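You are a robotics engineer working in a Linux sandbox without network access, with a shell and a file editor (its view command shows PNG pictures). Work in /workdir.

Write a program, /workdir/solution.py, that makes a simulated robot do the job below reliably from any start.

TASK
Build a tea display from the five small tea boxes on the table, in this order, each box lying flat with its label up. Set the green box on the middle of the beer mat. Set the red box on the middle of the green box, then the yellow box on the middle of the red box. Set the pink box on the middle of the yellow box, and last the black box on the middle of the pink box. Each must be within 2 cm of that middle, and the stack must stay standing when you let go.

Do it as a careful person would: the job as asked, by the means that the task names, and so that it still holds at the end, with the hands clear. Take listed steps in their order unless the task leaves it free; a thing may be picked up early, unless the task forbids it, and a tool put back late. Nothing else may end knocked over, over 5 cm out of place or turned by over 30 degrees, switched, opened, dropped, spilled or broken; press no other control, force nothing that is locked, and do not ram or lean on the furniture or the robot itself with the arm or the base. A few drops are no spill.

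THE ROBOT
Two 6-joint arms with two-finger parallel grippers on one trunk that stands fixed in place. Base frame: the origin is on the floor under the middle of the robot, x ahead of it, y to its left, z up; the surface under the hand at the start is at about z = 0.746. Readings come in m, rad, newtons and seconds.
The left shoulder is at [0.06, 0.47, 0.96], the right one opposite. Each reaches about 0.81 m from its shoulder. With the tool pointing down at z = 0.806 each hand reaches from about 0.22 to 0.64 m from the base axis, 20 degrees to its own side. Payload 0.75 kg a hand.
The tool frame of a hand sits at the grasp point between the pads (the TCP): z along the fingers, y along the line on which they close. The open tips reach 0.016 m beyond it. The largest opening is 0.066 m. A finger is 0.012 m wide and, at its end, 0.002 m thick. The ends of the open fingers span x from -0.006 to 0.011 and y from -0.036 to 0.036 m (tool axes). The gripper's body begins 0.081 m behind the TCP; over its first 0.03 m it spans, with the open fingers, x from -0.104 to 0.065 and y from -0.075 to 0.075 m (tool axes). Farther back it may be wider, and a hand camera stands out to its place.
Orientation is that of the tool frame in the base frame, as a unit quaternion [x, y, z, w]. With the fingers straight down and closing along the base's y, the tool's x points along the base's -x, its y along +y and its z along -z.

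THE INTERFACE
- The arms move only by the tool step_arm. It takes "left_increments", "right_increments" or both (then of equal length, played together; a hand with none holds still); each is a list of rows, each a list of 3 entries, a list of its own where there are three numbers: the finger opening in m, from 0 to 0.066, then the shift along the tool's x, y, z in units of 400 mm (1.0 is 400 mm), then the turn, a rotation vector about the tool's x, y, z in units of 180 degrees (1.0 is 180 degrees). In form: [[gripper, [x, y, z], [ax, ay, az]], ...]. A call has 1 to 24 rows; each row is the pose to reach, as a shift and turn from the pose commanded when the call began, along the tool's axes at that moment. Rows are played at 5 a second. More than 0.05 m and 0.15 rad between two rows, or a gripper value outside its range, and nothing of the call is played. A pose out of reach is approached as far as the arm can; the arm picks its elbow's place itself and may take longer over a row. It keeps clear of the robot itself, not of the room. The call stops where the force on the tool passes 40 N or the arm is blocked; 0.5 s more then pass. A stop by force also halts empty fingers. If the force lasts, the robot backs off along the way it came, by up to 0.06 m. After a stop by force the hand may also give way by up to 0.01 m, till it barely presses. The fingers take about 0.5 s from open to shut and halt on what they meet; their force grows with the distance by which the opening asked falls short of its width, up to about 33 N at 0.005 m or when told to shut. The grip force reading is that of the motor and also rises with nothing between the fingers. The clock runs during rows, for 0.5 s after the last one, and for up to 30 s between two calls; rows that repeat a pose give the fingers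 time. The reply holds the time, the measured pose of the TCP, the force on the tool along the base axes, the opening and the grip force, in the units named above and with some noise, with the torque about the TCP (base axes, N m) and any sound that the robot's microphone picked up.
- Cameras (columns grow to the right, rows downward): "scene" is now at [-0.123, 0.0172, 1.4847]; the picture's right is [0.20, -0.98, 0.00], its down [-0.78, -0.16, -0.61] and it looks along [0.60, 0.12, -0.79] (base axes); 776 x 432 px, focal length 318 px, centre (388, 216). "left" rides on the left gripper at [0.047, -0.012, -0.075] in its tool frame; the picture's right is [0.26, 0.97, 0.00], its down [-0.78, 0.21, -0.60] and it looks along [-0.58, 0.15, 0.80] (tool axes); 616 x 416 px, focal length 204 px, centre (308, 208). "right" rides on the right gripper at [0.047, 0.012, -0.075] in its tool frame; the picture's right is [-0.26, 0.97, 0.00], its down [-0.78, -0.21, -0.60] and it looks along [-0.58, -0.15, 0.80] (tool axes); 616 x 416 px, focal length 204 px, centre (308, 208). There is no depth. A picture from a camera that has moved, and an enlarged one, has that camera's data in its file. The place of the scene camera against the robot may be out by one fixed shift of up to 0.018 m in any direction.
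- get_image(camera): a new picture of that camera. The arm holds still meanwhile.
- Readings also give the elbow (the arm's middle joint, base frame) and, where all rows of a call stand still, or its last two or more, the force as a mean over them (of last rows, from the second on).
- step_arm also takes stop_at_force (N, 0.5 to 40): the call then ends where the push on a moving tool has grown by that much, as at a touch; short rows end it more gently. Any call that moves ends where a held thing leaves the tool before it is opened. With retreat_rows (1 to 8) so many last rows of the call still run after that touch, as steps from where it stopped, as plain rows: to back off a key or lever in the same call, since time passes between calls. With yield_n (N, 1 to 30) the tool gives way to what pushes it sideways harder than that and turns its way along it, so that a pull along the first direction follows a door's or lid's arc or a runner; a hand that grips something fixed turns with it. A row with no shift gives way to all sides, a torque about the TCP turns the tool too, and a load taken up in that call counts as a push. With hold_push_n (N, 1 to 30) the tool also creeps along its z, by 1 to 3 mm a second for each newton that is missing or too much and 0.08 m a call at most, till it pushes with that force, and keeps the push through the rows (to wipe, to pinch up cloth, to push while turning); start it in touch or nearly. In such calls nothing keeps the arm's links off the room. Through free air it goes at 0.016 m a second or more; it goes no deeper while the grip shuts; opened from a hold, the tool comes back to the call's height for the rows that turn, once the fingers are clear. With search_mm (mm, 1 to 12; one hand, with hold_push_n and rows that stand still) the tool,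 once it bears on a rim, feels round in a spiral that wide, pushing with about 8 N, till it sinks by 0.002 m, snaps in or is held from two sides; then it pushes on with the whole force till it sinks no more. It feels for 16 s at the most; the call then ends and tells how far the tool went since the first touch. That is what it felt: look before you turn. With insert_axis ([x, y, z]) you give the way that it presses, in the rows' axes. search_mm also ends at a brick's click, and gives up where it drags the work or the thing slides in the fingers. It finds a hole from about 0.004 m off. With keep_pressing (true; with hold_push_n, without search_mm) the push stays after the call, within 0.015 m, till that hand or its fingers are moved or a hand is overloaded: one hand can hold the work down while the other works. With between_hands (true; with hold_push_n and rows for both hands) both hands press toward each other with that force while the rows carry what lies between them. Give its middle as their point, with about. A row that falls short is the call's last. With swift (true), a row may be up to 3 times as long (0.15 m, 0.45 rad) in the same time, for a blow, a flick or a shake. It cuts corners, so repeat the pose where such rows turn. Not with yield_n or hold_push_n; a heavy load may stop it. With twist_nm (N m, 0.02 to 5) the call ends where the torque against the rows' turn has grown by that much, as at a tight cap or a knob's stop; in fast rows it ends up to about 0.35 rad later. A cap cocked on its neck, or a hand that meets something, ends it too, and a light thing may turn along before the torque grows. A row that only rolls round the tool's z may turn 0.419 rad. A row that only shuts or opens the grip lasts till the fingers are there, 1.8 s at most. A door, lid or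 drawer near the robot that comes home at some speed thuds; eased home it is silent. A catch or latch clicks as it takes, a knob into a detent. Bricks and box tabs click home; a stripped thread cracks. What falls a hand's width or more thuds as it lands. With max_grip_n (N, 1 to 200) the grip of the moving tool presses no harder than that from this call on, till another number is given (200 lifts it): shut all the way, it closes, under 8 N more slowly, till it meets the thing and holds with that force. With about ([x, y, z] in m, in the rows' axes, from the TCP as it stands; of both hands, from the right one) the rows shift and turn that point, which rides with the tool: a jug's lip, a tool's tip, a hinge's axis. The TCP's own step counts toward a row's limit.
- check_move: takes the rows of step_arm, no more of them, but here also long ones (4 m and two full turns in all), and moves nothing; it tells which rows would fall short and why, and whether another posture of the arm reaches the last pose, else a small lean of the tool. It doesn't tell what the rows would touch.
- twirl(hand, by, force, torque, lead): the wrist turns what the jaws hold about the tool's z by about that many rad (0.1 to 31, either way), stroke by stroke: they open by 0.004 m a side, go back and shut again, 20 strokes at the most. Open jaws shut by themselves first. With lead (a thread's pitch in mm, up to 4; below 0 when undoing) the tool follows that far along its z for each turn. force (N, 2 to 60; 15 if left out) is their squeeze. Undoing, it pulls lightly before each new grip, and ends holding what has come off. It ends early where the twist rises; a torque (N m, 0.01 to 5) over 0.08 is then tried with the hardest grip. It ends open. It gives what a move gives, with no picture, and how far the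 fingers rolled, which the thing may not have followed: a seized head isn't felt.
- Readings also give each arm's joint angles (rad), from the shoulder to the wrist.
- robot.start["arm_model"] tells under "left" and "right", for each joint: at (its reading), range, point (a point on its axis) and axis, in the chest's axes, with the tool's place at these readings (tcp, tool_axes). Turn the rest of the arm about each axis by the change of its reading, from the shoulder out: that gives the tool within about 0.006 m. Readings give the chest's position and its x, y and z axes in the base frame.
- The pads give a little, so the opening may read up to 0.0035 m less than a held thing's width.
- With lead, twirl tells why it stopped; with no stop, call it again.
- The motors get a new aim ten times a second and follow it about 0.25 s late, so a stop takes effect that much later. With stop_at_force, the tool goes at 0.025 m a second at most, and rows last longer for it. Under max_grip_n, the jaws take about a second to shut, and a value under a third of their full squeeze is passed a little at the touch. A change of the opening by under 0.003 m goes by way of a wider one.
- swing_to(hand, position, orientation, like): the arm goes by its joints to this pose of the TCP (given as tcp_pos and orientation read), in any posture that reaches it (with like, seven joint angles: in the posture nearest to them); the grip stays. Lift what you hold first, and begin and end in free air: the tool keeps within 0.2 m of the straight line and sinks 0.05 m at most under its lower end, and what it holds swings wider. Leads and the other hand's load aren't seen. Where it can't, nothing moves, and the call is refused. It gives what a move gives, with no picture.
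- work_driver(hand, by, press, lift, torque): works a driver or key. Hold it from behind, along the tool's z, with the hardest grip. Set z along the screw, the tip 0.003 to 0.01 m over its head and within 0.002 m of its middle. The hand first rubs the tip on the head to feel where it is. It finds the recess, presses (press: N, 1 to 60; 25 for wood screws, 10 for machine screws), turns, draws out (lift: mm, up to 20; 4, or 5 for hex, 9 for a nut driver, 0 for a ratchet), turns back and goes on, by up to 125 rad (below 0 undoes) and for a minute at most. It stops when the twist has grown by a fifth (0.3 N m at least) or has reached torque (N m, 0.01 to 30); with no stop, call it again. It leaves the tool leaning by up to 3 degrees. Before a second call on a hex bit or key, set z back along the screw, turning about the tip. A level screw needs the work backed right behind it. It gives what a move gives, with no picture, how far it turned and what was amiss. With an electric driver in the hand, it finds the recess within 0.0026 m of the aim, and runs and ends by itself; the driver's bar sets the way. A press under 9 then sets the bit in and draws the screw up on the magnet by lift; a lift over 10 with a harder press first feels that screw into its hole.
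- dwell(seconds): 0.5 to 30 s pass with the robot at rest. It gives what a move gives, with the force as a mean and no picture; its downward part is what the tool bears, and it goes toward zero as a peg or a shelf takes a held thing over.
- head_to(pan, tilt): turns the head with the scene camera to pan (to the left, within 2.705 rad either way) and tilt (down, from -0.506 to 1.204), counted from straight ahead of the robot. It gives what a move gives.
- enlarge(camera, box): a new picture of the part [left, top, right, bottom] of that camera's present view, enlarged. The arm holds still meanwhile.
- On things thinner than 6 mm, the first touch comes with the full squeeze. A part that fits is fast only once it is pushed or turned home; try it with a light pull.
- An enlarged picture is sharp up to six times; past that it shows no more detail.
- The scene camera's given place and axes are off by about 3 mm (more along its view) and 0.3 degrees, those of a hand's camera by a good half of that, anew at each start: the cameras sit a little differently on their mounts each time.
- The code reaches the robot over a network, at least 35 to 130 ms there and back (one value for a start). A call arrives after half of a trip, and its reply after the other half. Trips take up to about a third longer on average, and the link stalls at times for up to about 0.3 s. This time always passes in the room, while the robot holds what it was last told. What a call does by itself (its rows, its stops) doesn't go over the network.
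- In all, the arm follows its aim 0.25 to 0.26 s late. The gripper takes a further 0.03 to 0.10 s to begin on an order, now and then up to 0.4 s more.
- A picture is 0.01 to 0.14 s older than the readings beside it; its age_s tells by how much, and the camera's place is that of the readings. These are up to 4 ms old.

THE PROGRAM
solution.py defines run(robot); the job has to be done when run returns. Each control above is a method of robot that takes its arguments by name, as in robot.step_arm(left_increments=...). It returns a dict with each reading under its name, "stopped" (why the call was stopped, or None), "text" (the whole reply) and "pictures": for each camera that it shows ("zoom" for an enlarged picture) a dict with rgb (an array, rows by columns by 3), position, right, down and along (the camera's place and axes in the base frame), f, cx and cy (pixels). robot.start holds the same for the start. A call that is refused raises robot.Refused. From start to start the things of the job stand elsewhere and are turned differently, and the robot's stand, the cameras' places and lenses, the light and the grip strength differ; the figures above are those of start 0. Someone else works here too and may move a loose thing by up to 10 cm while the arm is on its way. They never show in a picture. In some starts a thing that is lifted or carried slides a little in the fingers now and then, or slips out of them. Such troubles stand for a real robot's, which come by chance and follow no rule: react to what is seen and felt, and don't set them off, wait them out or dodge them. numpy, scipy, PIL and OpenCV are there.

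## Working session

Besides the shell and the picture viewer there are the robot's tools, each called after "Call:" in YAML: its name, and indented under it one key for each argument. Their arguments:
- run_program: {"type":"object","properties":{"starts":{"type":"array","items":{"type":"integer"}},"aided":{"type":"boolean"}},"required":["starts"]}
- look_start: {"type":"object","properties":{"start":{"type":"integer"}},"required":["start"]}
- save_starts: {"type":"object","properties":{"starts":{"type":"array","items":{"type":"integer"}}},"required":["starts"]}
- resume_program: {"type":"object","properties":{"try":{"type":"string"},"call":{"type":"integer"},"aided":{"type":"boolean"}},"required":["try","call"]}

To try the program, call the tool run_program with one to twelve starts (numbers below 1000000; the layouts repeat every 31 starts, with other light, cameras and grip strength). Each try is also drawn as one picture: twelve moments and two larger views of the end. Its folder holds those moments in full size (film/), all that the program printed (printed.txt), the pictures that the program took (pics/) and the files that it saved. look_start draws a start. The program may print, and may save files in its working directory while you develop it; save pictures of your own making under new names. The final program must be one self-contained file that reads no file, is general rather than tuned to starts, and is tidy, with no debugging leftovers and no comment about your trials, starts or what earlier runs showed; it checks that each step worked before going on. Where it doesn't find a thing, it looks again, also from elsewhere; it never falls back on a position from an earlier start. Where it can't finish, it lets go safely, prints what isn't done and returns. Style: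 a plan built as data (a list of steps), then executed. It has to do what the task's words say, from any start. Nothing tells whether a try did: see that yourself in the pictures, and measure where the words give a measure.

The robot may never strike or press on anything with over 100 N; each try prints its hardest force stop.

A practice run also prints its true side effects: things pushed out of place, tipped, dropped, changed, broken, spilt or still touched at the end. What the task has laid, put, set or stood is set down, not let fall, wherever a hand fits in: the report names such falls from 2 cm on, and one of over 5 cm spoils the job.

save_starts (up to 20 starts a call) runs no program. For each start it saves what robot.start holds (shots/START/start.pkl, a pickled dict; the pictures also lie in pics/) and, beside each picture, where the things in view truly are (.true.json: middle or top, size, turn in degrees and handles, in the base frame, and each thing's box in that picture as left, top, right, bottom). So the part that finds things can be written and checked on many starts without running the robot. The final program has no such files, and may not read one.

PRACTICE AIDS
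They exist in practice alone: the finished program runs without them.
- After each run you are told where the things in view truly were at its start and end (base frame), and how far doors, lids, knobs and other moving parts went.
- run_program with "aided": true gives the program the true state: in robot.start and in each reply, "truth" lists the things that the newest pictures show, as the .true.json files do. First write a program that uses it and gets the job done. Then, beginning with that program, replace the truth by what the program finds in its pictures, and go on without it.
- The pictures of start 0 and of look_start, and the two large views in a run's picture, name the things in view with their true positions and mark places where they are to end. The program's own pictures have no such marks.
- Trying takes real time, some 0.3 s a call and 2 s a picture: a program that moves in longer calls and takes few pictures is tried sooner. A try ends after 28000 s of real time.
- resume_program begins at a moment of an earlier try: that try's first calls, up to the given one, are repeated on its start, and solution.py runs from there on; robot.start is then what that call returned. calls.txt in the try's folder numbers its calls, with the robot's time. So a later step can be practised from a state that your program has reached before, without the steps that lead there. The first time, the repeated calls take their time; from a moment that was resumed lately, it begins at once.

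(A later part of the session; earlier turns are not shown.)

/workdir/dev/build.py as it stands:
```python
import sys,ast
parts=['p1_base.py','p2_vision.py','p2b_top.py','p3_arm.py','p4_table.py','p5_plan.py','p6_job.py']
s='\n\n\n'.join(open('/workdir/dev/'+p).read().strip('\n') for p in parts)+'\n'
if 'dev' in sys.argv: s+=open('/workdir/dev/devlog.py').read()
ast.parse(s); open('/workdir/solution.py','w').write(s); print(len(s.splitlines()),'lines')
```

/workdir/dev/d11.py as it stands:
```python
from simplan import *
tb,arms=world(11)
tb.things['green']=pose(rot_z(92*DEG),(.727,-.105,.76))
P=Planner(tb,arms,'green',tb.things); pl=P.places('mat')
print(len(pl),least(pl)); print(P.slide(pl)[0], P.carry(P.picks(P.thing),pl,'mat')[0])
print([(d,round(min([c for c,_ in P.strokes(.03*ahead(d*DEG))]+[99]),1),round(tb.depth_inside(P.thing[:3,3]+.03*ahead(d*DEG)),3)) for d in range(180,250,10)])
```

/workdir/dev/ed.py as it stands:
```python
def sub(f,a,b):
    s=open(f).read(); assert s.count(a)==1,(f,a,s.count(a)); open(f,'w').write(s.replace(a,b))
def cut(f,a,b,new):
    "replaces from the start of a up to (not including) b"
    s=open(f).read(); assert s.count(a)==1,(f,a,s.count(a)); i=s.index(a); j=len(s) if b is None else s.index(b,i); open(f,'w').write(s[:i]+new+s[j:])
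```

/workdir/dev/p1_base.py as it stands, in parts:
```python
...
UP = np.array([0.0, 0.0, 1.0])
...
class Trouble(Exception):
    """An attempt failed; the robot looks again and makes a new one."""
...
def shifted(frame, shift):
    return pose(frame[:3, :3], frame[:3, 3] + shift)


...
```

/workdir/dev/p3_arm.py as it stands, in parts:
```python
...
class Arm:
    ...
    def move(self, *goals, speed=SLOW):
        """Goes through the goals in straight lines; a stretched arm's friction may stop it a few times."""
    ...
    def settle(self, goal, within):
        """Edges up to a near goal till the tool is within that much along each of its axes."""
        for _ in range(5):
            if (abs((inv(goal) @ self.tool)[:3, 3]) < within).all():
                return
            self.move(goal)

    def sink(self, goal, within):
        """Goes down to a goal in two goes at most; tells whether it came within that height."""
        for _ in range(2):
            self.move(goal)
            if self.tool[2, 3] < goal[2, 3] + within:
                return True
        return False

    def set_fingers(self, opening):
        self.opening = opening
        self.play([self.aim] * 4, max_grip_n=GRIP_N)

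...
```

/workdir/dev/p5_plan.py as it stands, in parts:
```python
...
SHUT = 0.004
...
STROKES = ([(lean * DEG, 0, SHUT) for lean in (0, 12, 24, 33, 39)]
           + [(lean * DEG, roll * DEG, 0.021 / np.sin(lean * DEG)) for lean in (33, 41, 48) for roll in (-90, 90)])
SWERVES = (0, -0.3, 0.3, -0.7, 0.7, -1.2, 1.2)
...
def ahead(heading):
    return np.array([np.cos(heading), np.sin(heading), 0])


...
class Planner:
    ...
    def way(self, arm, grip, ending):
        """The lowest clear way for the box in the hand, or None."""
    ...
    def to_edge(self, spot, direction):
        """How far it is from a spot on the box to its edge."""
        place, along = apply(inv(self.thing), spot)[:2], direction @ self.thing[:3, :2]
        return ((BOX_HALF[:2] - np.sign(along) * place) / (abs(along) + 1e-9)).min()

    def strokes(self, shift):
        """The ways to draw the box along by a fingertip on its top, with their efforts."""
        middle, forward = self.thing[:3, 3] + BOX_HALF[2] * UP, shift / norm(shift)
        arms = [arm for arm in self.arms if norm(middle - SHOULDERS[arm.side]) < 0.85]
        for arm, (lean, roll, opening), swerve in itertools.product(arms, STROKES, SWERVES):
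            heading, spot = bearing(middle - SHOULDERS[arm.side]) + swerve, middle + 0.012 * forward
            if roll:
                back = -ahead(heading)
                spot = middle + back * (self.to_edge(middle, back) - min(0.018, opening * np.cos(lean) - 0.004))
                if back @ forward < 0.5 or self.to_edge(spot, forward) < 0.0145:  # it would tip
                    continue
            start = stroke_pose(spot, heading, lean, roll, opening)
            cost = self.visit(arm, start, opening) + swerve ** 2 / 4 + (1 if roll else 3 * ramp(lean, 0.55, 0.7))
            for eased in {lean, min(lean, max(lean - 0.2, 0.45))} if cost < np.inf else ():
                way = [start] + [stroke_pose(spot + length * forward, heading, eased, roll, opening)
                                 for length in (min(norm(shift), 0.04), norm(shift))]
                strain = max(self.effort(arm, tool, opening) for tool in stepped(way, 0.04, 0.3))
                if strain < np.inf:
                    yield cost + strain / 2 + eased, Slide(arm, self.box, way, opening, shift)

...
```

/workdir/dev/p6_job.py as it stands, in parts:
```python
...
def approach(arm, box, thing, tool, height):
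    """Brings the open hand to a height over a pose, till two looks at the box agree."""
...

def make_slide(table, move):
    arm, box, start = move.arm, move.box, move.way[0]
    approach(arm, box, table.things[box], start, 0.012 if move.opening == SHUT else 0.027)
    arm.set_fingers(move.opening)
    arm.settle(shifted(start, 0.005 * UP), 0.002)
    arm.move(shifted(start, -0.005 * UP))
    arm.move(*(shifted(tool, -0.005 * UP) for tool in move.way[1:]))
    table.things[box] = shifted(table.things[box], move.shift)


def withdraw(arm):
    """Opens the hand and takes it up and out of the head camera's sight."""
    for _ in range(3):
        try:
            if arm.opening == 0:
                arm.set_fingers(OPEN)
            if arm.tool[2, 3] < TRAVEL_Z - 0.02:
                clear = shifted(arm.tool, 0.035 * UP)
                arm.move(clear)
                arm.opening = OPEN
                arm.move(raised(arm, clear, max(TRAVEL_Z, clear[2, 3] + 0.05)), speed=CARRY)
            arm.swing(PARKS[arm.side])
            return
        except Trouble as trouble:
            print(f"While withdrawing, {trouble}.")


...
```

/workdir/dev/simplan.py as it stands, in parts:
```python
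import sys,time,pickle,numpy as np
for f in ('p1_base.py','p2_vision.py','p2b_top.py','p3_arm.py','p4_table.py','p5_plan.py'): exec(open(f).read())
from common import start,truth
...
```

```bash
cd /workdir/dev; python3 - <<'E'
from ed import *
sub('p5_plan.py','''                back = -ahead(heading)
                spot = middle + back * (self.to_edge(middle, back) - min(0.018, opening * np.cos(lean) - 0.004))
                if back @ forward < 0.5 or self.to_edge(spot, forward) < 0.0145:  # it would tip
''','''                back = -ahead(heading)
                front = max(self.to_edge(middle + side * np.cross(UP, back), back) for side in (-0.01, 0, 0.01))
                spot = middle + back * (front - min(0.02, opening * np.cos(lean) - 0.004))
                if back @ forward < 0.5 or self.to_edge(spot, forward) < 0.012:  # it would tip
''')
sub('p5_plan.py',"for lean in (33, 41, 48) for roll","for lean in (33, 39, 44, 48) for roll")
cut('p6_job.py','def make_slide','def withdraw','''def make_slide(table, move):
    arm, box, start = move.arm, move.box, move.way[0]
    approach(arm, box, table.things[box], start, 0.012 if move.opening == SHUT else 0.027)
    arm.set_fingers(move.opening)
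    arm.settle(shifted(start, 0.012 * UP if move.opening == SHUT else 0.025 * UP), 0.002)
    if not arm.sink(shifted(start, 0.004 * UP), 0.006):
        raise Trouble(f"a finger came down on {box} too soon")
    arm.move(shifted(start, -0.005 * UP))
    arm.move(*(shifted(tool, -0.005 * UP) for tool in move.way[1:]))
    table.things[box] = shifted(table.things[box], move.shift)


''')
sub('p6_job.py','''    arm, box, start = move.arm, move.box, move.way[0]
    approach(arm, box, table.things[box], start, 0.012 if move.opening == SHUT else 0.027)
    arm.set_fingers(move.opening)
    arm.settle(shifted(start, 0.012 * UP if move.opening == SHUT else 0.025 * UP), 0.002)
''','''    arm, box, start = move.arm, move.box, move.way[0]
    height = 0.012 if move.opening == SHUT else 0.026
    approach(arm, box, table.things[box], start, height)
    arm.set_fingers(move.opening)
    arm.settle(shifted(start, height * UP), 0.002)
''')
E
python3 build.py dev; export OMP_NUM_THREADS=1; python3 d11.py | head -2; (for s in 2 3 4 5 6 7; do nice python3 simplan.py $s > s$s.txt 2>&1; done > /dev/null 2>&1 &)
```

```text
1413 lines
3 0.5775463520751468
14.281487486408887 inf
```

Call:
run_program:
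  starts: [11,5,16,32,43,56,89,4,7,36,39,40]
  aided: true

```text
start 11: the program ran to its end; ended at 274 s after 171 calls; force stops 0; side effects: none; picture: runs/032_start11/film.png
truly, at the start (base frame, m): mint packet middle [0.637, -0.085, 0.76], turned 99.0 degrees; beer mat middle [0.602, 0.081, 0.747], turned 67.0 degrees; rooibos packet middle [0.631, 0.385, 0.76], turned -172.0 degrees; linden packet middle [0.521, -0.047, 0.76], turned 126.0 degrees; jasmine packet middle [0.369, 0.22, 0.76], turned -78.0 degrees; black tea packet middle [0.358, 0.02, 0.76], turned 23.0 degrees
truly, at the end (base frame, m): mint packet middle [0.604, 0.08, 0.762], turned -125.0 degrees; beer mat middle [0.604, 0.08, 0.747], turned 67.0 degrees; rooibos packet middle [0.605, 0.079, 0.79], turned -124.0 degrees; linden packet middle [0.606, 0.08, 0.818], turned -124.0 degrees; jasmine packet middle [0.605, 0.08, 0.846], turned -124.0 degrees; black tea packet middle [0.607, 0.081, 0.874], turned 56.0 degrees
The display stands.

start 5: the program ran to its end; ended at 331 s after 188 calls; force stops 0; side effects: none; picture: runs/032_start5/film.png
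truly, at the start (base frame, m): mint packet middle [0.639, -0.126, 0.76], turned -165.0 degrees; beer mat middle [0.649, 0.095, 0.747], turned 177.0 degrees; rooibos packet middle [0.649, 0.205, 0.76], turned -46.0 degrees; linden packet middle [0.431, -0.232, 0.76], turned 158.0 degrees; jasmine packet middle [0.464, 0.192, 0.76], turned 97.0 degrees; black tea packet middle [0.401, 0.034, 0.76], turned -38.0 degrees
truly, at the end (base frame, m): mint packet middle [0.652, 0.096, 0.762], turned -149.0 degrees; beer mat middle [0.652, 0.094, 0.747], turned 177.0 degrees; rooibos packet middle [0.653, 0.098, 0.79], turned -149.0 degrees; linden packet middle [0.653, 0.098, 0.818], turned 59.0 degrees; jasmine packet middle [0.653, 0.099, 0.846], turned 59.0 degrees; black tea packet middle [0.651, 0.099, 0.874], turned 60.0 degrees
The display stands.

start 16: the program ran to its end; ended at 234 s after 142 calls; force stops 0; side effects: none; picture: runs/032_start16/film.png
truly, at the start (base frame, m): mint packet middle [0.651, -0.184, 0.76], turned -5.0 degrees; beer mat middle [0.555, -0.008, 0.747], turned 96.0 degrees; rooibos packet middle [0.591, 0.203, 0.76], turned 105.0 degrees; linden packet middle [0.369, -0.128, 0.76], turned -5.0 degrees; jasmine packet middle [0.528, 0.097, 0.76], turned -80.0 degrees; black tea packet middle [0.386, -0.021, 0.76], turned 166.0 degrees
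truly, at the end (base frame, m): mint packet middle [0.558, -0.006, 0.762], turned -45.0 degrees; beer mat middle [0.555, -0.008, 0.747], turned 96.0 degrees; rooibos packet middle [0.557, -0.006, 0.79], turned 46.0 degrees; linden packet middle [0.556, -0.007, 0.818], turned -47.0 degrees; jasmine packet middle [0.557, -0.007, 0.846], turned -133.0 degrees; black tea packet middle [0.556, -0.006, 0.874], turned -133.0 degrees
The display stands.

start 32: the program ran to its end; ended at 233 s after 141 calls; force stops 0; side effects: none; picture: runs/032_start32/film.png
truly, at the start (base frame, m): mint packet middle [0.618, -0.085, 0.76], turned 86.0 degrees; beer mat middle [0.464, 0.193, 0.747], turned -87.0 degrees; rooibos packet middle [0.589, 0.205, 0.76], turned 22.0 degrees; linden packet middle [0.456, -0.064, 0.76], turned 173.0 degrees; jasmine packet middle [0.345, 0.243, 0.76], turned 52.0 degrees; black tea packet middle [0.326, 0.091, 0.76], turned -63.0 degrees; table menu middle [0.82, 0.294, 0.816], turned -90.0 degrees; salt cellar middle [0.84, 0.174, 0.785], turned 90.0 degrees; pepper pot middle [0.84, 0.124, 0.785], turned 90.0 degrees
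truly, at the end (base frame, m): mint packet middle [0.467, 0.191, 0.762], turned 113.0 degrees; beer mat middle [0.466, 0.192, 0.747], turned -87.0 degrees; rooibos packet middle [0.466, 0.189, 0.79], turned 56.0 degrees; linden packet middle [0.466, 0.189, 0.818], turned -96.0 degrees; jasmine packet middle [0.466, 0.188, 0.846], turned 57.0 degrees; black tea packet middle [0.466, 0.188, 0.874], turned -125.0 degrees
The display stands.

start 43: the program ran to its end; ended at 286 s after 168 calls; force stops 0; side effects: none; picture: runs/032_start43/film.png
truly, at the start (base frame, m): mint packet middle [0.604, -0.06, 0.76], turned 57.0 degrees; beer mat middle [0.629, 0.125, 0.747], turned -24.0 degrees; rooibos packet middle [0.469, 0.221, 0.76], turned 111.0 degrees; linden packet middle [0.405, -0.05, 0.76], turned -6.0 degrees; jasmine packet middle [0.332, 0.249, 0.76], turned 42.0 degrees; black tea packet middle [0.395, 0.051, 0.76], turned 54.0 degrees; table menu middle [0.77, 0.274, 0.816], turned -90.0 degrees; salt cellar middle [0.79, 0.154, 0.785], turned 90.0 degrees; pepper pot middle [0.79, 0.104, 0.785], turned 90.0 degrees
truly, at the end (base frame, m): mint packet middle [0.629, 0.123, 0.762], turned 59.0 degrees; beer mat middle [0.632, 0.123, 0.747], turned -24.0 degrees; rooibos packet middle [0.632, 0.122, 0.79], turned 59.0 degrees; linden packet middle [0.633, 0.121, 0.818], turned 60.0 degrees; jasmine packet middle [0.633, 0.121, 0.846], turned 60.0 degrees; black tea packet middle [0.633, 0.12, 0.874], turned 59.0 degrees
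Trying again, as red is not where it was.
The display stands.

start 56: the program ran to its end; ended at 234 s after 146 calls; force stops 0; side effects: none; picture: runs/032_start56/film.png
truly, at the start (base frame, m): mint packet middle [0.64, -0.1, 0.76], turned 23.0 degrees; beer mat middle [0.604, 0.101, 0.747], turned -40.0 degrees; rooibos packet middle [0.475, 0.348, 0.76], turned -82.0 degrees; linden packet middle [0.385, -0.128, 0.76], turned 5.0 degrees; jasmine packet middle [0.444, 0.127, 0.76], turned 105.0 degrees; black tea packet middle [0.332, 0.13, 0.76], turned 119.0 degrees
truly, at the end (base frame, m): mint packet middle [0.602, 0.098, 0.762], turned 56.0 degrees; beer mat middle [0.604, 0.101, 0.747], turned -40.0 degrees; rooibos packet middle [0.602, 0.097, 0.79], turned -124.0 degrees; linden packet middle [0.603, 0.097, 0.818], turned 27.0 degrees; jasmine packet middle [0.603, 0.097, 0.846], turned 56.0 degrees; black tea packet middle [0.602, 0.098, 0.874], turned 56.0 degrees
The display stands.

start 89: the program ran to its end; ended at 258 s after 149 calls; force stops 0; side effects: none; picture: runs/032_start89/film.png
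truly, at the start (base frame, m): mint packet middle [0.491, -0.001, 0.76], turned 114.0 degrees; beer mat middle [0.509, 0.194, 0.747], turned -147.0 degrees; rooibos packet middle [0.545, 0.313, 0.76], turned -91.0 degrees; linden packet middle [0.395, -0.151, 0.76], turned 20.0 degrees; jasmine packet middle [0.263, 0.303, 0.76], turned 3.0 degrees; black tea packet middle [0.251, 0.053, 0.76], turned 74.0 degrees; table menu middle [0.696, 0.24, 0.816], turned -90.0 degrees
truly, at the end (base frame, m): mint packet middle [0.51, 0.193, 0.762], turned -122.0 degrees; beer mat middle [0.509, 0.194, 0.747], turned -147.0 degrees; rooibos packet middle [0.508, 0.192, 0.79], turned -122.0 degrees; linden packet middle [0.51, 0.191, 0.818], turned 86.0 degrees; jasmine packet middle [0.51, 0.191, 0.846], turned 87.0 degrees; black tea packet middle [0.51, 0.193, 0.874], turned 87.0 degrees
Trying again, as green is not where it was.
The display stands.

start 4: the program ran to its end; ended at 206 s after 128 calls; force stops 0; side effects: none; picture: runs/032_start4/film.png
truly, at the start (base frame, m): mint packet middle [0.586, 0.091, 0.76], turned -83.0 degrees; beer mat middle [0.398, 0.218, 0.747], turned -1.0 degrees; rooibos packet middle [0.544, 0.347, 0.76], turned 83.0 degrees; linden packet middle [0.354, -0.078, 0.76], turned 45.0 degrees; jasmine packet middle [0.354, 0.362, 0.76], turned 58.0 degrees; black tea packet middle [0.266, 0.216, 0.76], turned -27.0 degrees; table menu middle [0.77, 0.276, 0.816], turned -90.0 degrees
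truly, at the end (base frame, m): mint packet middle [0.402, 0.219, 0.762], turned 178.0 degrees; beer mat middle [0.399, 0.218, 0.747], turned -1.0 degrees; rooibos packet middle [0.401, 0.218, 0.79], turned 55.0 degrees; linden packet middle [0.402, 0.218, 0.818], turned 84.0 degrees; jasmine packet middle [0.401, 0.217, 0.846], turned 55.0 degrees; black tea packet middle [0.4, 0.217, 0.874], turned 55.0 degrees
The display stands.

start 7: the program ran to its end; ended at 347 s after 196 calls; force stops 0; side effects: none; picture: runs/032_start7/film.png
truly, at the start (base frame, m): mint packet middle [0.567, -0.279, 0.76], turned 107.0 degrees; beer mat middle [0.571, 0.027, 0.747], turned 8.0 degrees; rooibos packet middle [0.669, 0.135, 0.76], turned -94.0 degrees; linden packet middle [0.502, -0.116, 0.76], turned 129.0 degrees; jasmine packet middle [0.377, 0.176, 0.76], turned -130.0 degrees; black tea packet middle [0.374, 0.043, 0.76], turned -11.0 degrees
truly, at the end (base frame, m): mint packet middle [0.57, 0.027, 0.762], turned -102.0 degrees; beer mat middle [0.572, 0.026, 0.747], turned 8.0 degrees; rooibos packet middle [0.566, 0.027, 0.79], turned -102.0 degrees; linden packet middle [0.567, 0.027, 0.818], turned -131.0 degrees; jasmine packet middle [0.568, 0.025, 0.846], turned -130.0 degrees; black tea packet middle [0.566, 0.024, 0.874], turned 49.0 degrees
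Trying again, as green is not where it was.
The display stands.

start 36: the program ran to its end; ended at 346 s after 189 calls; force stops 0; side effects: none; picture: runs/032_start36/film.png
truly, at the start (base frame, m): mint packet middle [0.639, -0.126, 0.76], turned -165.0 degrees; beer mat middle [0.649, 0.095, 0.747], turned 177.0 degrees; rooibos packet middle [0.649, 0.205, 0.76], turned -46.0 degrees; linden packet middle [0.431, -0.232, 0.76], turned 158.0 degrees; jasmine packet middle [0.464, 0.192, 0.76], turned 97.0 degrees; black tea packet middle [0.401, 0.034, 0.76], turned -38.0 degrees
truly, at the end (base frame, m): mint packet middle [0.648, 0.096, 0.762], turned -123.0 degrees; beer mat middle [0.649, 0.095, 0.747], turned 177.0 degrees; rooibos packet middle [0.648, 0.093, 0.79], turned -123.0 degrees; linden packet middle [0.65, 0.094, 0.818], turned 57.0 degrees; jasmine packet middle [0.651, 0.095, 0.846], turned 57.0 degrees; black tea packet middle [0.65, 0.097, 0.874], turned 57.0 degrees
Trying again, as green is not where it was.
The display stands.

start 39: the program ran to its end; ended at 307 s after 162 calls; force stops 0; side effects: none; picture: runs/032_start39/film.png
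truly, at the start (base frame, m): mint packet middle [0.414, -0.438, 0.76], turned -31.0 degrees; beer mat middle [0.295, -0.353, 0.747], turned -45.0 degrees; rooibos packet middle [0.601, -0.113, 0.76], turned -130.0 degrees; linden packet middle [0.244, -0.254, 0.76], turned -38.0 degrees; jasmine packet middle [0.413, 0.031, 0.76], turned -105.0 degrees; black tea packet middle [0.3, -0.17, 0.76], turned -171.0 degrees; pepper pot middle [0.564, -0.482, 0.785], turned 45.0 degrees; salt cellar middle [0.6, -0.447, 0.785], turned 45.0 degrees; table menu middle [0.67, -0.348, 0.816], turned -135.0 degrees
truly, at the end (base frame, m): mint packet middle [0.296, -0.353, 0.762], turned -64.0 degrees; beer mat middle [0.296, -0.352, 0.747], turned -44.0 degrees; rooibos packet middle [0.297, -0.353, 0.79], turned -63.0 degrees; linden packet middle [0.297, -0.353, 0.818], turned -64.0 degrees; jasmine packet middle [0.295, -0.353, 0.846], turned -120.0 degrees; black tea packet middle [0.294, -0.354, 0.874], turned 115.0 degrees; pepper pot middle [0.564, -0.482, 0.785], turned 45.0 degrees; salt cellar middle [0.6, -0.447, 0.785], turned 45.0 degrees
Trying again, as black is not where it was.
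The display stands.

start 40: the program ran to its end; ended at 209 s after 123 calls; force stops 0; side effects: none; picture: runs/032_start40/film.png
truly, at the start (base frame, m): mint packet middle [0.591, 0.084, 0.76], turned -91.0 degrees; beer mat middle [0.467, 0.163, 0.747], turned 60.0 degrees; rooibos packet middle [0.613, 0.311, 0.76], turned 154.0 degrees; linden packet middle [0.359, -0.04, 0.76], turned 32.0 degrees; jasmine packet middle [0.428, 0.372, 0.76], turned 86.0 degrees; black tea packet middle [0.256, 0.216, 0.76], turned 51.0 degrees
truly, at the end (base frame, m): mint packet middle [0.469, 0.157, 0.762], turned -70.0 degrees; beer mat middle [0.47, 0.156, 0.747], turned 60.0 degrees; rooibos packet middle [0.468, 0.16, 0.79], turned 81.0 degrees; linden packet middle [0.468, 0.158, 0.818], turned 53.0 degrees; jasmine packet middle [0.469, 0.159, 0.846], turned 53.0 degrees; black tea packet middle [0.469, 0.159, 0.874], turned 53.0 degrees
The display stands.
```

```bash
cd /workdir/dev; python3 build.py; mkdir -p old/v4; cp p*.py old/v4/; grep -hE "STUCK|Error" s[2-7].txt | sed 's/([0-9.,]*)//g'; cat s[2-7].txt | wc -l; du -sh ../runs; df -h /workdir | tail -1
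```

```text
1322 lines
18 5.6/5.6 ~green STUCK green[ 0.74 -0.08]r=0.779[0.6  0.06]
5 8.4/16.3 g:Sr16/33 g:Cl45 ~red STUCK red[0.73 0.16]r=0.740[0.65 0.1 ]
5 3.2/5.2 g:Sr16/33 g:Cl45 ~red STUCK red[0.7  0.18]r=0.706[0.65 0.1 ]
186
2.3G	../runs
/dev/vda        252G  4.1G   78G   5% /
```

Call:
run_program:
  starts: [100,101,102,103,104,105,106,107,108,109,110,111]

```text
start 100: the program ran to its end; ended at 325 s after 193 calls; force stops 0; side effects: none; picture: runs/033_start100/film.png
truly, at the start (base frame, m): mint packet middle [0.567, -0.279, 0.76], turned 107.0 degrees; beer mat middle [0.571, 0.027, 0.747], turned 8.0 degrees; rooibos packet middle [0.669, 0.135, 0.76], turned -94.0 degrees; linden packet middle [0.502, -0.116, 0.76], turned 129.0 degrees; jasmine packet middle [0.377, 0.176, 0.76], turned -130.0 degrees; black tea packet middle [0.374, 0.043, 0.76], turned -11.0 degrees
truly, at the end (base frame, m): mint packet middle [0.574, 0.025, 0.762], turned -103.0 degrees; beer mat middle [0.573, 0.026, 0.747], turned 8.0 degrees; rooibos packet middle [0.572, 0.027, 0.79], turned -101.0 degrees; linden packet middle [0.572, 0.027, 0.818], turned -129.0 degrees; jasmine packet middle [0.572, 0.028, 0.846], turned -129.0 degrees; black tea packet middle [0.572, 0.03, 0.874], turned 51.0 degrees
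The display stands.

start 101: the program ran to its end; ended at 370 s after 207 calls; force stops 0; side effects: none; picture: runs/033_start101/film.png
truly, at the start (base frame, m): mint packet middle [0.414, -0.438, 0.76], turned -31.0 degrees; beer mat middle [0.295, -0.353, 0.747], turned -44.0 degrees; rooibos packet middle [0.601, -0.113, 0.76], turned -130.0 degrees; linden packet middle [0.244, -0.254, 0.76], turned -38.0 degrees; jasmine packet middle [0.413, 0.031, 0.76], turned -105.0 degrees; black tea packet middle [0.3, -0.17, 0.76], turned -171.0 degrees; pepper pot middle [0.564, -0.482, 0.785], turned 45.0 degrees; salt cellar middle [0.6, -0.447, 0.785], turned 45.0 degrees; table menu middle [0.67, -0.348, 0.816], turned -135.0 degrees
truly, at the end (base frame, m): mint packet middle [0.296, -0.353, 0.762], turned -39.0 degrees; beer mat middle [0.295, -0.352, 0.747], turned -44.0 degrees; rooibos packet middle [0.297, -0.354, 0.79], turned -39.0 degrees; linden packet middle [0.298, -0.353, 0.818], turned -40.0 degrees; jasmine packet middle [0.299, -0.353, 0.846], turned -41.0 degrees; black tea packet middle [0.299, -0.353, 0.874], turned 112.0 degrees; pepper pot middle [0.564, -0.482, 0.785], turned 45.0 degrees; salt cellar middle [0.6, -0.447, 0.785], turned 45.0 degrees
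Trying again, as green is not where it was.
The display stands.

start 102: the program ran to its end; ended at 201 s after 122 calls; force stops 0; side effects: none; picture: runs/033_start102/film.png
truly, at the start (base frame, m): mint packet middle [0.591, 0.084, 0.76], turned -91.0 degrees; beer mat middle [0.467, 0.163, 0.747], turned 60.0 degrees; rooibos packet middle [0.613, 0.311, 0.76], turned 154.0 degrees; linden packet middle [0.359, -0.04, 0.76], turned 32.0 degrees; jasmine packet middle [0.428, 0.372, 0.76], turned 86.0 degrees; black tea packet middle [0.256, 0.216, 0.76], turned 51.0 degrees
truly, at the end (base frame, m): mint packet middle [0.461, 0.161, 0.762], turned -100.0 degrees; beer mat middle [0.469, 0.161, 0.747], turned 59.0 degrees; rooibos packet middle [0.459, 0.162, 0.79], turned 81.0 degrees; linden packet middle [0.456, 0.161, 0.818], turned 81.0 degrees; jasmine packet middle [0.457, 0.16, 0.846], turned 52.0 degrees; black tea packet middle [0.458, 0.161, 0.874], turned 52.0 degrees
The display stands.

start 103: the program ran to its end; ended at 258 s after 156 calls; force stops 0; side effects: none; picture: runs/033_start103/film.png
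truly, at the start (base frame, m): mint packet middle [0.583, -0.031, 0.76], turned 61.0 degrees; beer mat middle [0.628, 0.166, 0.747], turned 88.0 degrees; rooibos packet middle [0.691, 0.332, 0.76], turned -2.0 degrees; linden packet middle [0.422, 0.112, 0.76], turned 92.0 degrees; jasmine packet middle [0.486, 0.313, 0.76], turned -161.0 degrees; black tea packet middle [0.258, 0.217, 0.76], turned -96.0 degrees
truly, at the end (base frame, m): mint packet middle [0.628, 0.165, 0.762], turned 91.0 degrees; beer mat middle [0.631, 0.163, 0.747], turned 88.0 degrees; rooibos packet middle [0.627, 0.163, 0.79], turned 62.0 degrees; linden packet middle [0.627, 0.162, 0.818], turned 62.0 degrees; jasmine packet middle [0.628, 0.162, 0.846], turned -118.0 degrees; black tea packet middle [0.628, 0.163, 0.874], turned -118.0 degrees
The display stands.

start 104: the program ran to its end; ended at 300 s after 188 calls; force stops 0; side effects: none; picture: runs/033_start104/film.png
truly, at the start (base frame, m): mint packet middle [0.637, -0.085, 0.76], turned 99.0 degrees; beer mat middle [0.602, 0.081, 0.747], turned 67.0 degrees; rooibos packet middle [0.631, 0.385, 0.76], turned -172.0 degrees; linden packet middle [0.521, -0.047, 0.76], turned 126.0 degrees; jasmine packet middle [0.369, 0.22, 0.76], turned -78.0 degrees; black tea packet middle [0.358, 0.02, 0.76], turned 23.0 degrees
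truly, at the end (base frame, m): mint packet middle [0.603, 0.079, 0.762], turned -126.0 degrees; beer mat middle [0.604, 0.08, 0.747], turned 67.0 degrees; rooibos packet middle [0.602, 0.077, 0.79], turned -125.0 degrees; linden packet middle [0.602, 0.075, 0.818], turned 55.0 degrees; jasmine packet middle [0.603, 0.076, 0.846], turned -125.0 degrees; black tea packet middle [0.603, 0.075, 0.874], turned 55.0 degrees
The display stands.

start 105: the program ran to its end; ended at 272 s after 159 calls; force stops 0; side effects: none; picture: runs/033_start105/film.png
truly, at the start (base frame, m): mint packet middle [0.604, -0.06, 0.76], turned 57.0 degrees; beer mat middle [0.629, 0.125, 0.747], turned -24.0 degrees; rooibos packet middle [0.469, 0.221, 0.76], turned 111.0 degrees; linden packet middle [0.405, -0.05, 0.76], turned -6.0 degrees; jasmine packet middle [0.332, 0.249, 0.76], turned 42.0 degrees; black tea packet middle [0.395, 0.051, 0.76], turned 54.0 degrees
truly, at the end (base frame, m): mint packet middle [0.631, 0.124, 0.762], turned 30.0 degrees; beer mat middle [0.633, 0.123, 0.747], turned -24.0 degrees; rooibos packet middle [0.63, 0.124, 0.79], turned 59.0 degrees; linden packet middle [0.628, 0.125, 0.818], turned 59.0 degrees; jasmine packet middle [0.627, 0.124, 0.846], turned 59.0 degrees; black tea packet middle [0.626, 0.124, 0.874], turned 59.0 degrees
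The display stands.

start 106: the program ran to its end; ended at 249 s after 151 calls; force stops 0; side effects: none; picture: runs/033_start106/film.png
truly, at the start (base frame, m): mint packet middle [0.636, -0.086, 0.76], turned -66.0 degrees; beer mat middle [0.448, 0.125, 0.747], turned 2.0 degrees; rooibos packet middle [0.591, 0.058, 0.76], turned 143.0 degrees; linden packet middle [0.449, -0.289, 0.76], turned 86.0 degrees; jasmine packet middle [0.466, 0.247, 0.76], turned 105.0 degrees; black tea packet middle [0.372, -0.047, 0.76], turned 21.0 degrees
truly, at the end (base frame, m): mint packet middle [0.447, 0.125, 0.762], turned -34.0 degrees; beer mat middle [0.449, 0.126, 0.747], turned 2.0 degrees; rooibos packet middle [0.448, 0.125, 0.79], turned 147.0 degrees; linden packet middle [0.446, 0.124, 0.818], turned 147.0 degrees; jasmine packet middle [0.448, 0.125, 0.846], turned 50.0 degrees; black tea packet middle [0.447, 0.125, 0.874], turned 49.0 degrees
Trying again, as yellow is not where it was.
The display stands.

start 107: the program ran to its end; ended at 226 s after 137 calls; force stops 0; side effects: none; picture: runs/033_start107/film.png
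truly, at the start (base frame, m): mint packet middle [0.554, -0.011, 0.76], turned -140.0 degrees; beer mat middle [0.583, 0.142, 0.747], turned -69.0 degrees; rooibos packet middle [0.66, 0.242, 0.76], turned 5.0 degrees; linden packet middle [0.354, -0.022, 0.76], turned 39.0 degrees; jasmine packet middle [0.34, 0.222, 0.76], turned 42.0 degrees; black tea packet middle [0.454, 0.096, 0.76], turned 50.0 degrees; table menu middle [0.82, 0.241, 0.816], turned -90.0 degrees
truly, at the end (base frame, m): mint packet middle [0.582, 0.138, 0.762], turned -61.0 degrees; beer mat middle [0.585, 0.14, 0.747], turned -69.0 degrees; rooibos packet middle [0.583, 0.138, 0.79], turned 59.0 degrees; linden packet middle [0.584, 0.138, 0.818], turned 31.0 degrees; jasmine packet middle [0.585, 0.138, 0.846], turned 59.0 degrees; black tea packet middle [0.584, 0.139, 0.874], turned 59.0 degrees
The display stands.

start 108: the program ran to its end; ended at 227 s after 137 calls; force stops 0; side effects: none; picture: runs/033_start108/film.png
truly, at the start (base frame, m): mint packet middle [0.542, -0.009, 0.76], turned 114.0 degrees; beer mat middle [0.385, 0.12, 0.747], turned 77.0 degrees; rooibos packet middle [0.519, 0.155, 0.76], turned 44.0 degrees; linden packet middle [0.436, -0.113, 0.76], turned -175.0 degrees; jasmine packet middle [0.328, 0.355, 0.76], turned -138.0 degrees; black tea packet middle [0.265, 0.131, 0.76], turned -139.0 degrees; table menu middle [0.683, 0.24, 0.816], turned -90.0 degrees; salt cellar middle [0.703, 0.12, 0.785], turned 90.0 degrees; pepper pot middle [0.703, 0.07, 0.785], turned 90.0 degrees
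truly, at the end (base frame, m): mint packet middle [0.386, 0.123, 0.762], turned 151.0 degrees; beer mat middle [0.385, 0.121, 0.747], turned 77.0 degrees; rooibos packet middle [0.385, 0.123, 0.79], turned 44.0 degrees; linden packet middle [0.386, 0.122, 0.818], turned 151.0 degrees; jasmine packet middle [0.385, 0.121, 0.846], turned -136.0 degrees; black tea packet middle [0.383, 0.121, 0.874], turned -137.0 degrees
Trying again, as green is not where it was.
The display stands.

start 109: the program ran to its end; ended at 232 s after 141 calls; force stops 0; side effects: none; picture: runs/033_start109/film.png
truly, at the start (base frame, m): mint packet middle [0.651, -0.184, 0.76], turned -5.0 degrees; beer mat middle [0.555, -0.008, 0.747], turned 96.0 degrees; rooibos packet middle [0.591, 0.203, 0.76], turned 105.0 degrees; linden packet middle [0.369, -0.128, 0.76], turned -5.0 degrees; jasmine packet middle [0.528, 0.097, 0.76], turned -80.0 degrees; black tea packet middle [0.386, -0.021, 0.76], turned 166.0 degrees
truly, at the end (base frame, m): mint packet middle [0.558, -0.007, 0.762], turned -47.0 degrees; beer mat middle [0.556, -0.008, 0.747], turned 96.0 degrees; rooibos packet middle [0.56, -0.007, 0.79], turned 48.0 degrees; linden packet middle [0.558, -0.007, 0.818], turned -48.0 degrees; jasmine packet middle [0.557, -0.01, 0.846], turned -133.0 degrees; black tea packet middle [0.556, -0.01, 0.874], turned -133.0 degrees
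The display stands.

start 110: the program ran to its end; ended at 342 s after 179 calls; force stops 0; side effects: none; picture: runs/033_start110/film.png
truly, at the start (base frame, m): mint packet middle [0.527, 0.279, 0.76], turned 0.0 degrees; beer mat middle [0.496, 0.05, 0.747], turned -24.0 degrees; rooibos packet middle [0.454, -0.075, 0.76], turned 150.0 degrees; linden packet middle [0.749, 0.327, 0.76], turned 111.0 degrees; jasmine packet middle [0.657, -0.176, 0.76], turned -143.0 degrees; black tea packet middle [0.635, 0.062, 0.76], turned 166.0 degrees; table menu middle [0.309, -0.09, 0.816], turned 90.0 degrees; salt cellar middle [0.289, 0.03, 0.785], turned -90.0 degrees; pepper pot middle [0.289, 0.08, 0.785], turned -90.0 degrees
truly, at the end (base frame, m): mint packet middle [0.499, 0.052, 0.762], turned 46.0 degrees; beer mat middle [0.497, 0.049, 0.747], turned -24.0 degrees; rooibos packet middle [0.499, 0.051, 0.79], turned 140.0 degrees; linden packet middle [0.5, 0.052, 0.818], turned 18.0 degrees; jasmine packet middle [0.5, 0.054, 0.846], turned -41.0 degrees; black tea packet middle [0.501, 0.055, 0.874], turned -132.0 degrees
Trying again, as green is not where it was.
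The display stands.

start 111: the program ran to its end; ended at 338 s after 199 calls; force stops 0; side effects: none; picture: runs/033_start111/film.png
truly, at the start (base frame, m): mint packet middle [0.654, -0.115, 0.76], turned 65.0 degrees; beer mat middle [0.596, 0.058, 0.747], turned -89.0 degrees; rooibos packet middle [0.553, 0.222, 0.76], turned 72.0 degrees; linden packet middle [0.471, -0.075, 0.76], turned -50.0 degrees; jasmine packet middle [0.365, 0.268, 0.76], turned 88.0 degrees; black tea packet middle [0.317, 0.157, 0.76], turned -29.0 degrees
truly, at the end (base frame, m): mint packet middle [0.598, 0.057, 0.762], turned -127.0 degrees; beer mat middle [0.597, 0.058, 0.747], turned -89.0 degrees; rooibos packet middle [0.6, 0.057, 0.79], turned 53.0 degrees; linden packet middle [0.602, 0.056, 0.818], turned 54.0 degrees; jasmine packet middle [0.604, 0.055, 0.846], turned 53.0 degrees; black tea packet middle [0.604, 0.055, 0.874], turned 53.0 degrees
Trying again, as green is not where it was.
The display stands.
```

```bash
cd /workdir; ls; wc -l solution.py; ls dev; ls -d */ | head -50
```

```text
dev
pics
runs
shots
solution.py
start0
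1322 solution.py
a.png
b.png
build.py
casts.npy
col.py
common.py
cs.py
d11.py
d14.py
data.py
devlog.py
dims.py
dist.py
ed.py
ev.py
exp1.py
exp2.py
exp3.py
exp4.py
exp5.py
exp6.py
exp7.py
exp8.py
explib.py
far.py
fing.py
fing2.py
fing3.py
heads.py
ih.py
j1.py
j2.py
jd.pkl
jo.py
jo2.py
kf.py
kin.py
lagstat.py
lk.py
lp.py
m1.png
m2.png
montage.py
off.pkl
old
ov.png
ov.py
p1_base.py
p2_vision.py
p2b_top.py
p3_arm.py
p4_table.py
p5_plan.py
p6_job.py
ph.py
rd.py
reach.py
replay.py
s1.txt
s2.txt
s3.txt
s4.txt
s5.txt
s6.txt
s7.txt
simplan.py
slides.py
sm.sh
sq.py
t4.py
th.py
th.txt
top.py
tops.pkl
tt.py
tv.py
vis0.py
wb.py
wb2.py
wb3.py
worlds.pkl
dev/
pics/
runs/
shots/
start0/
```

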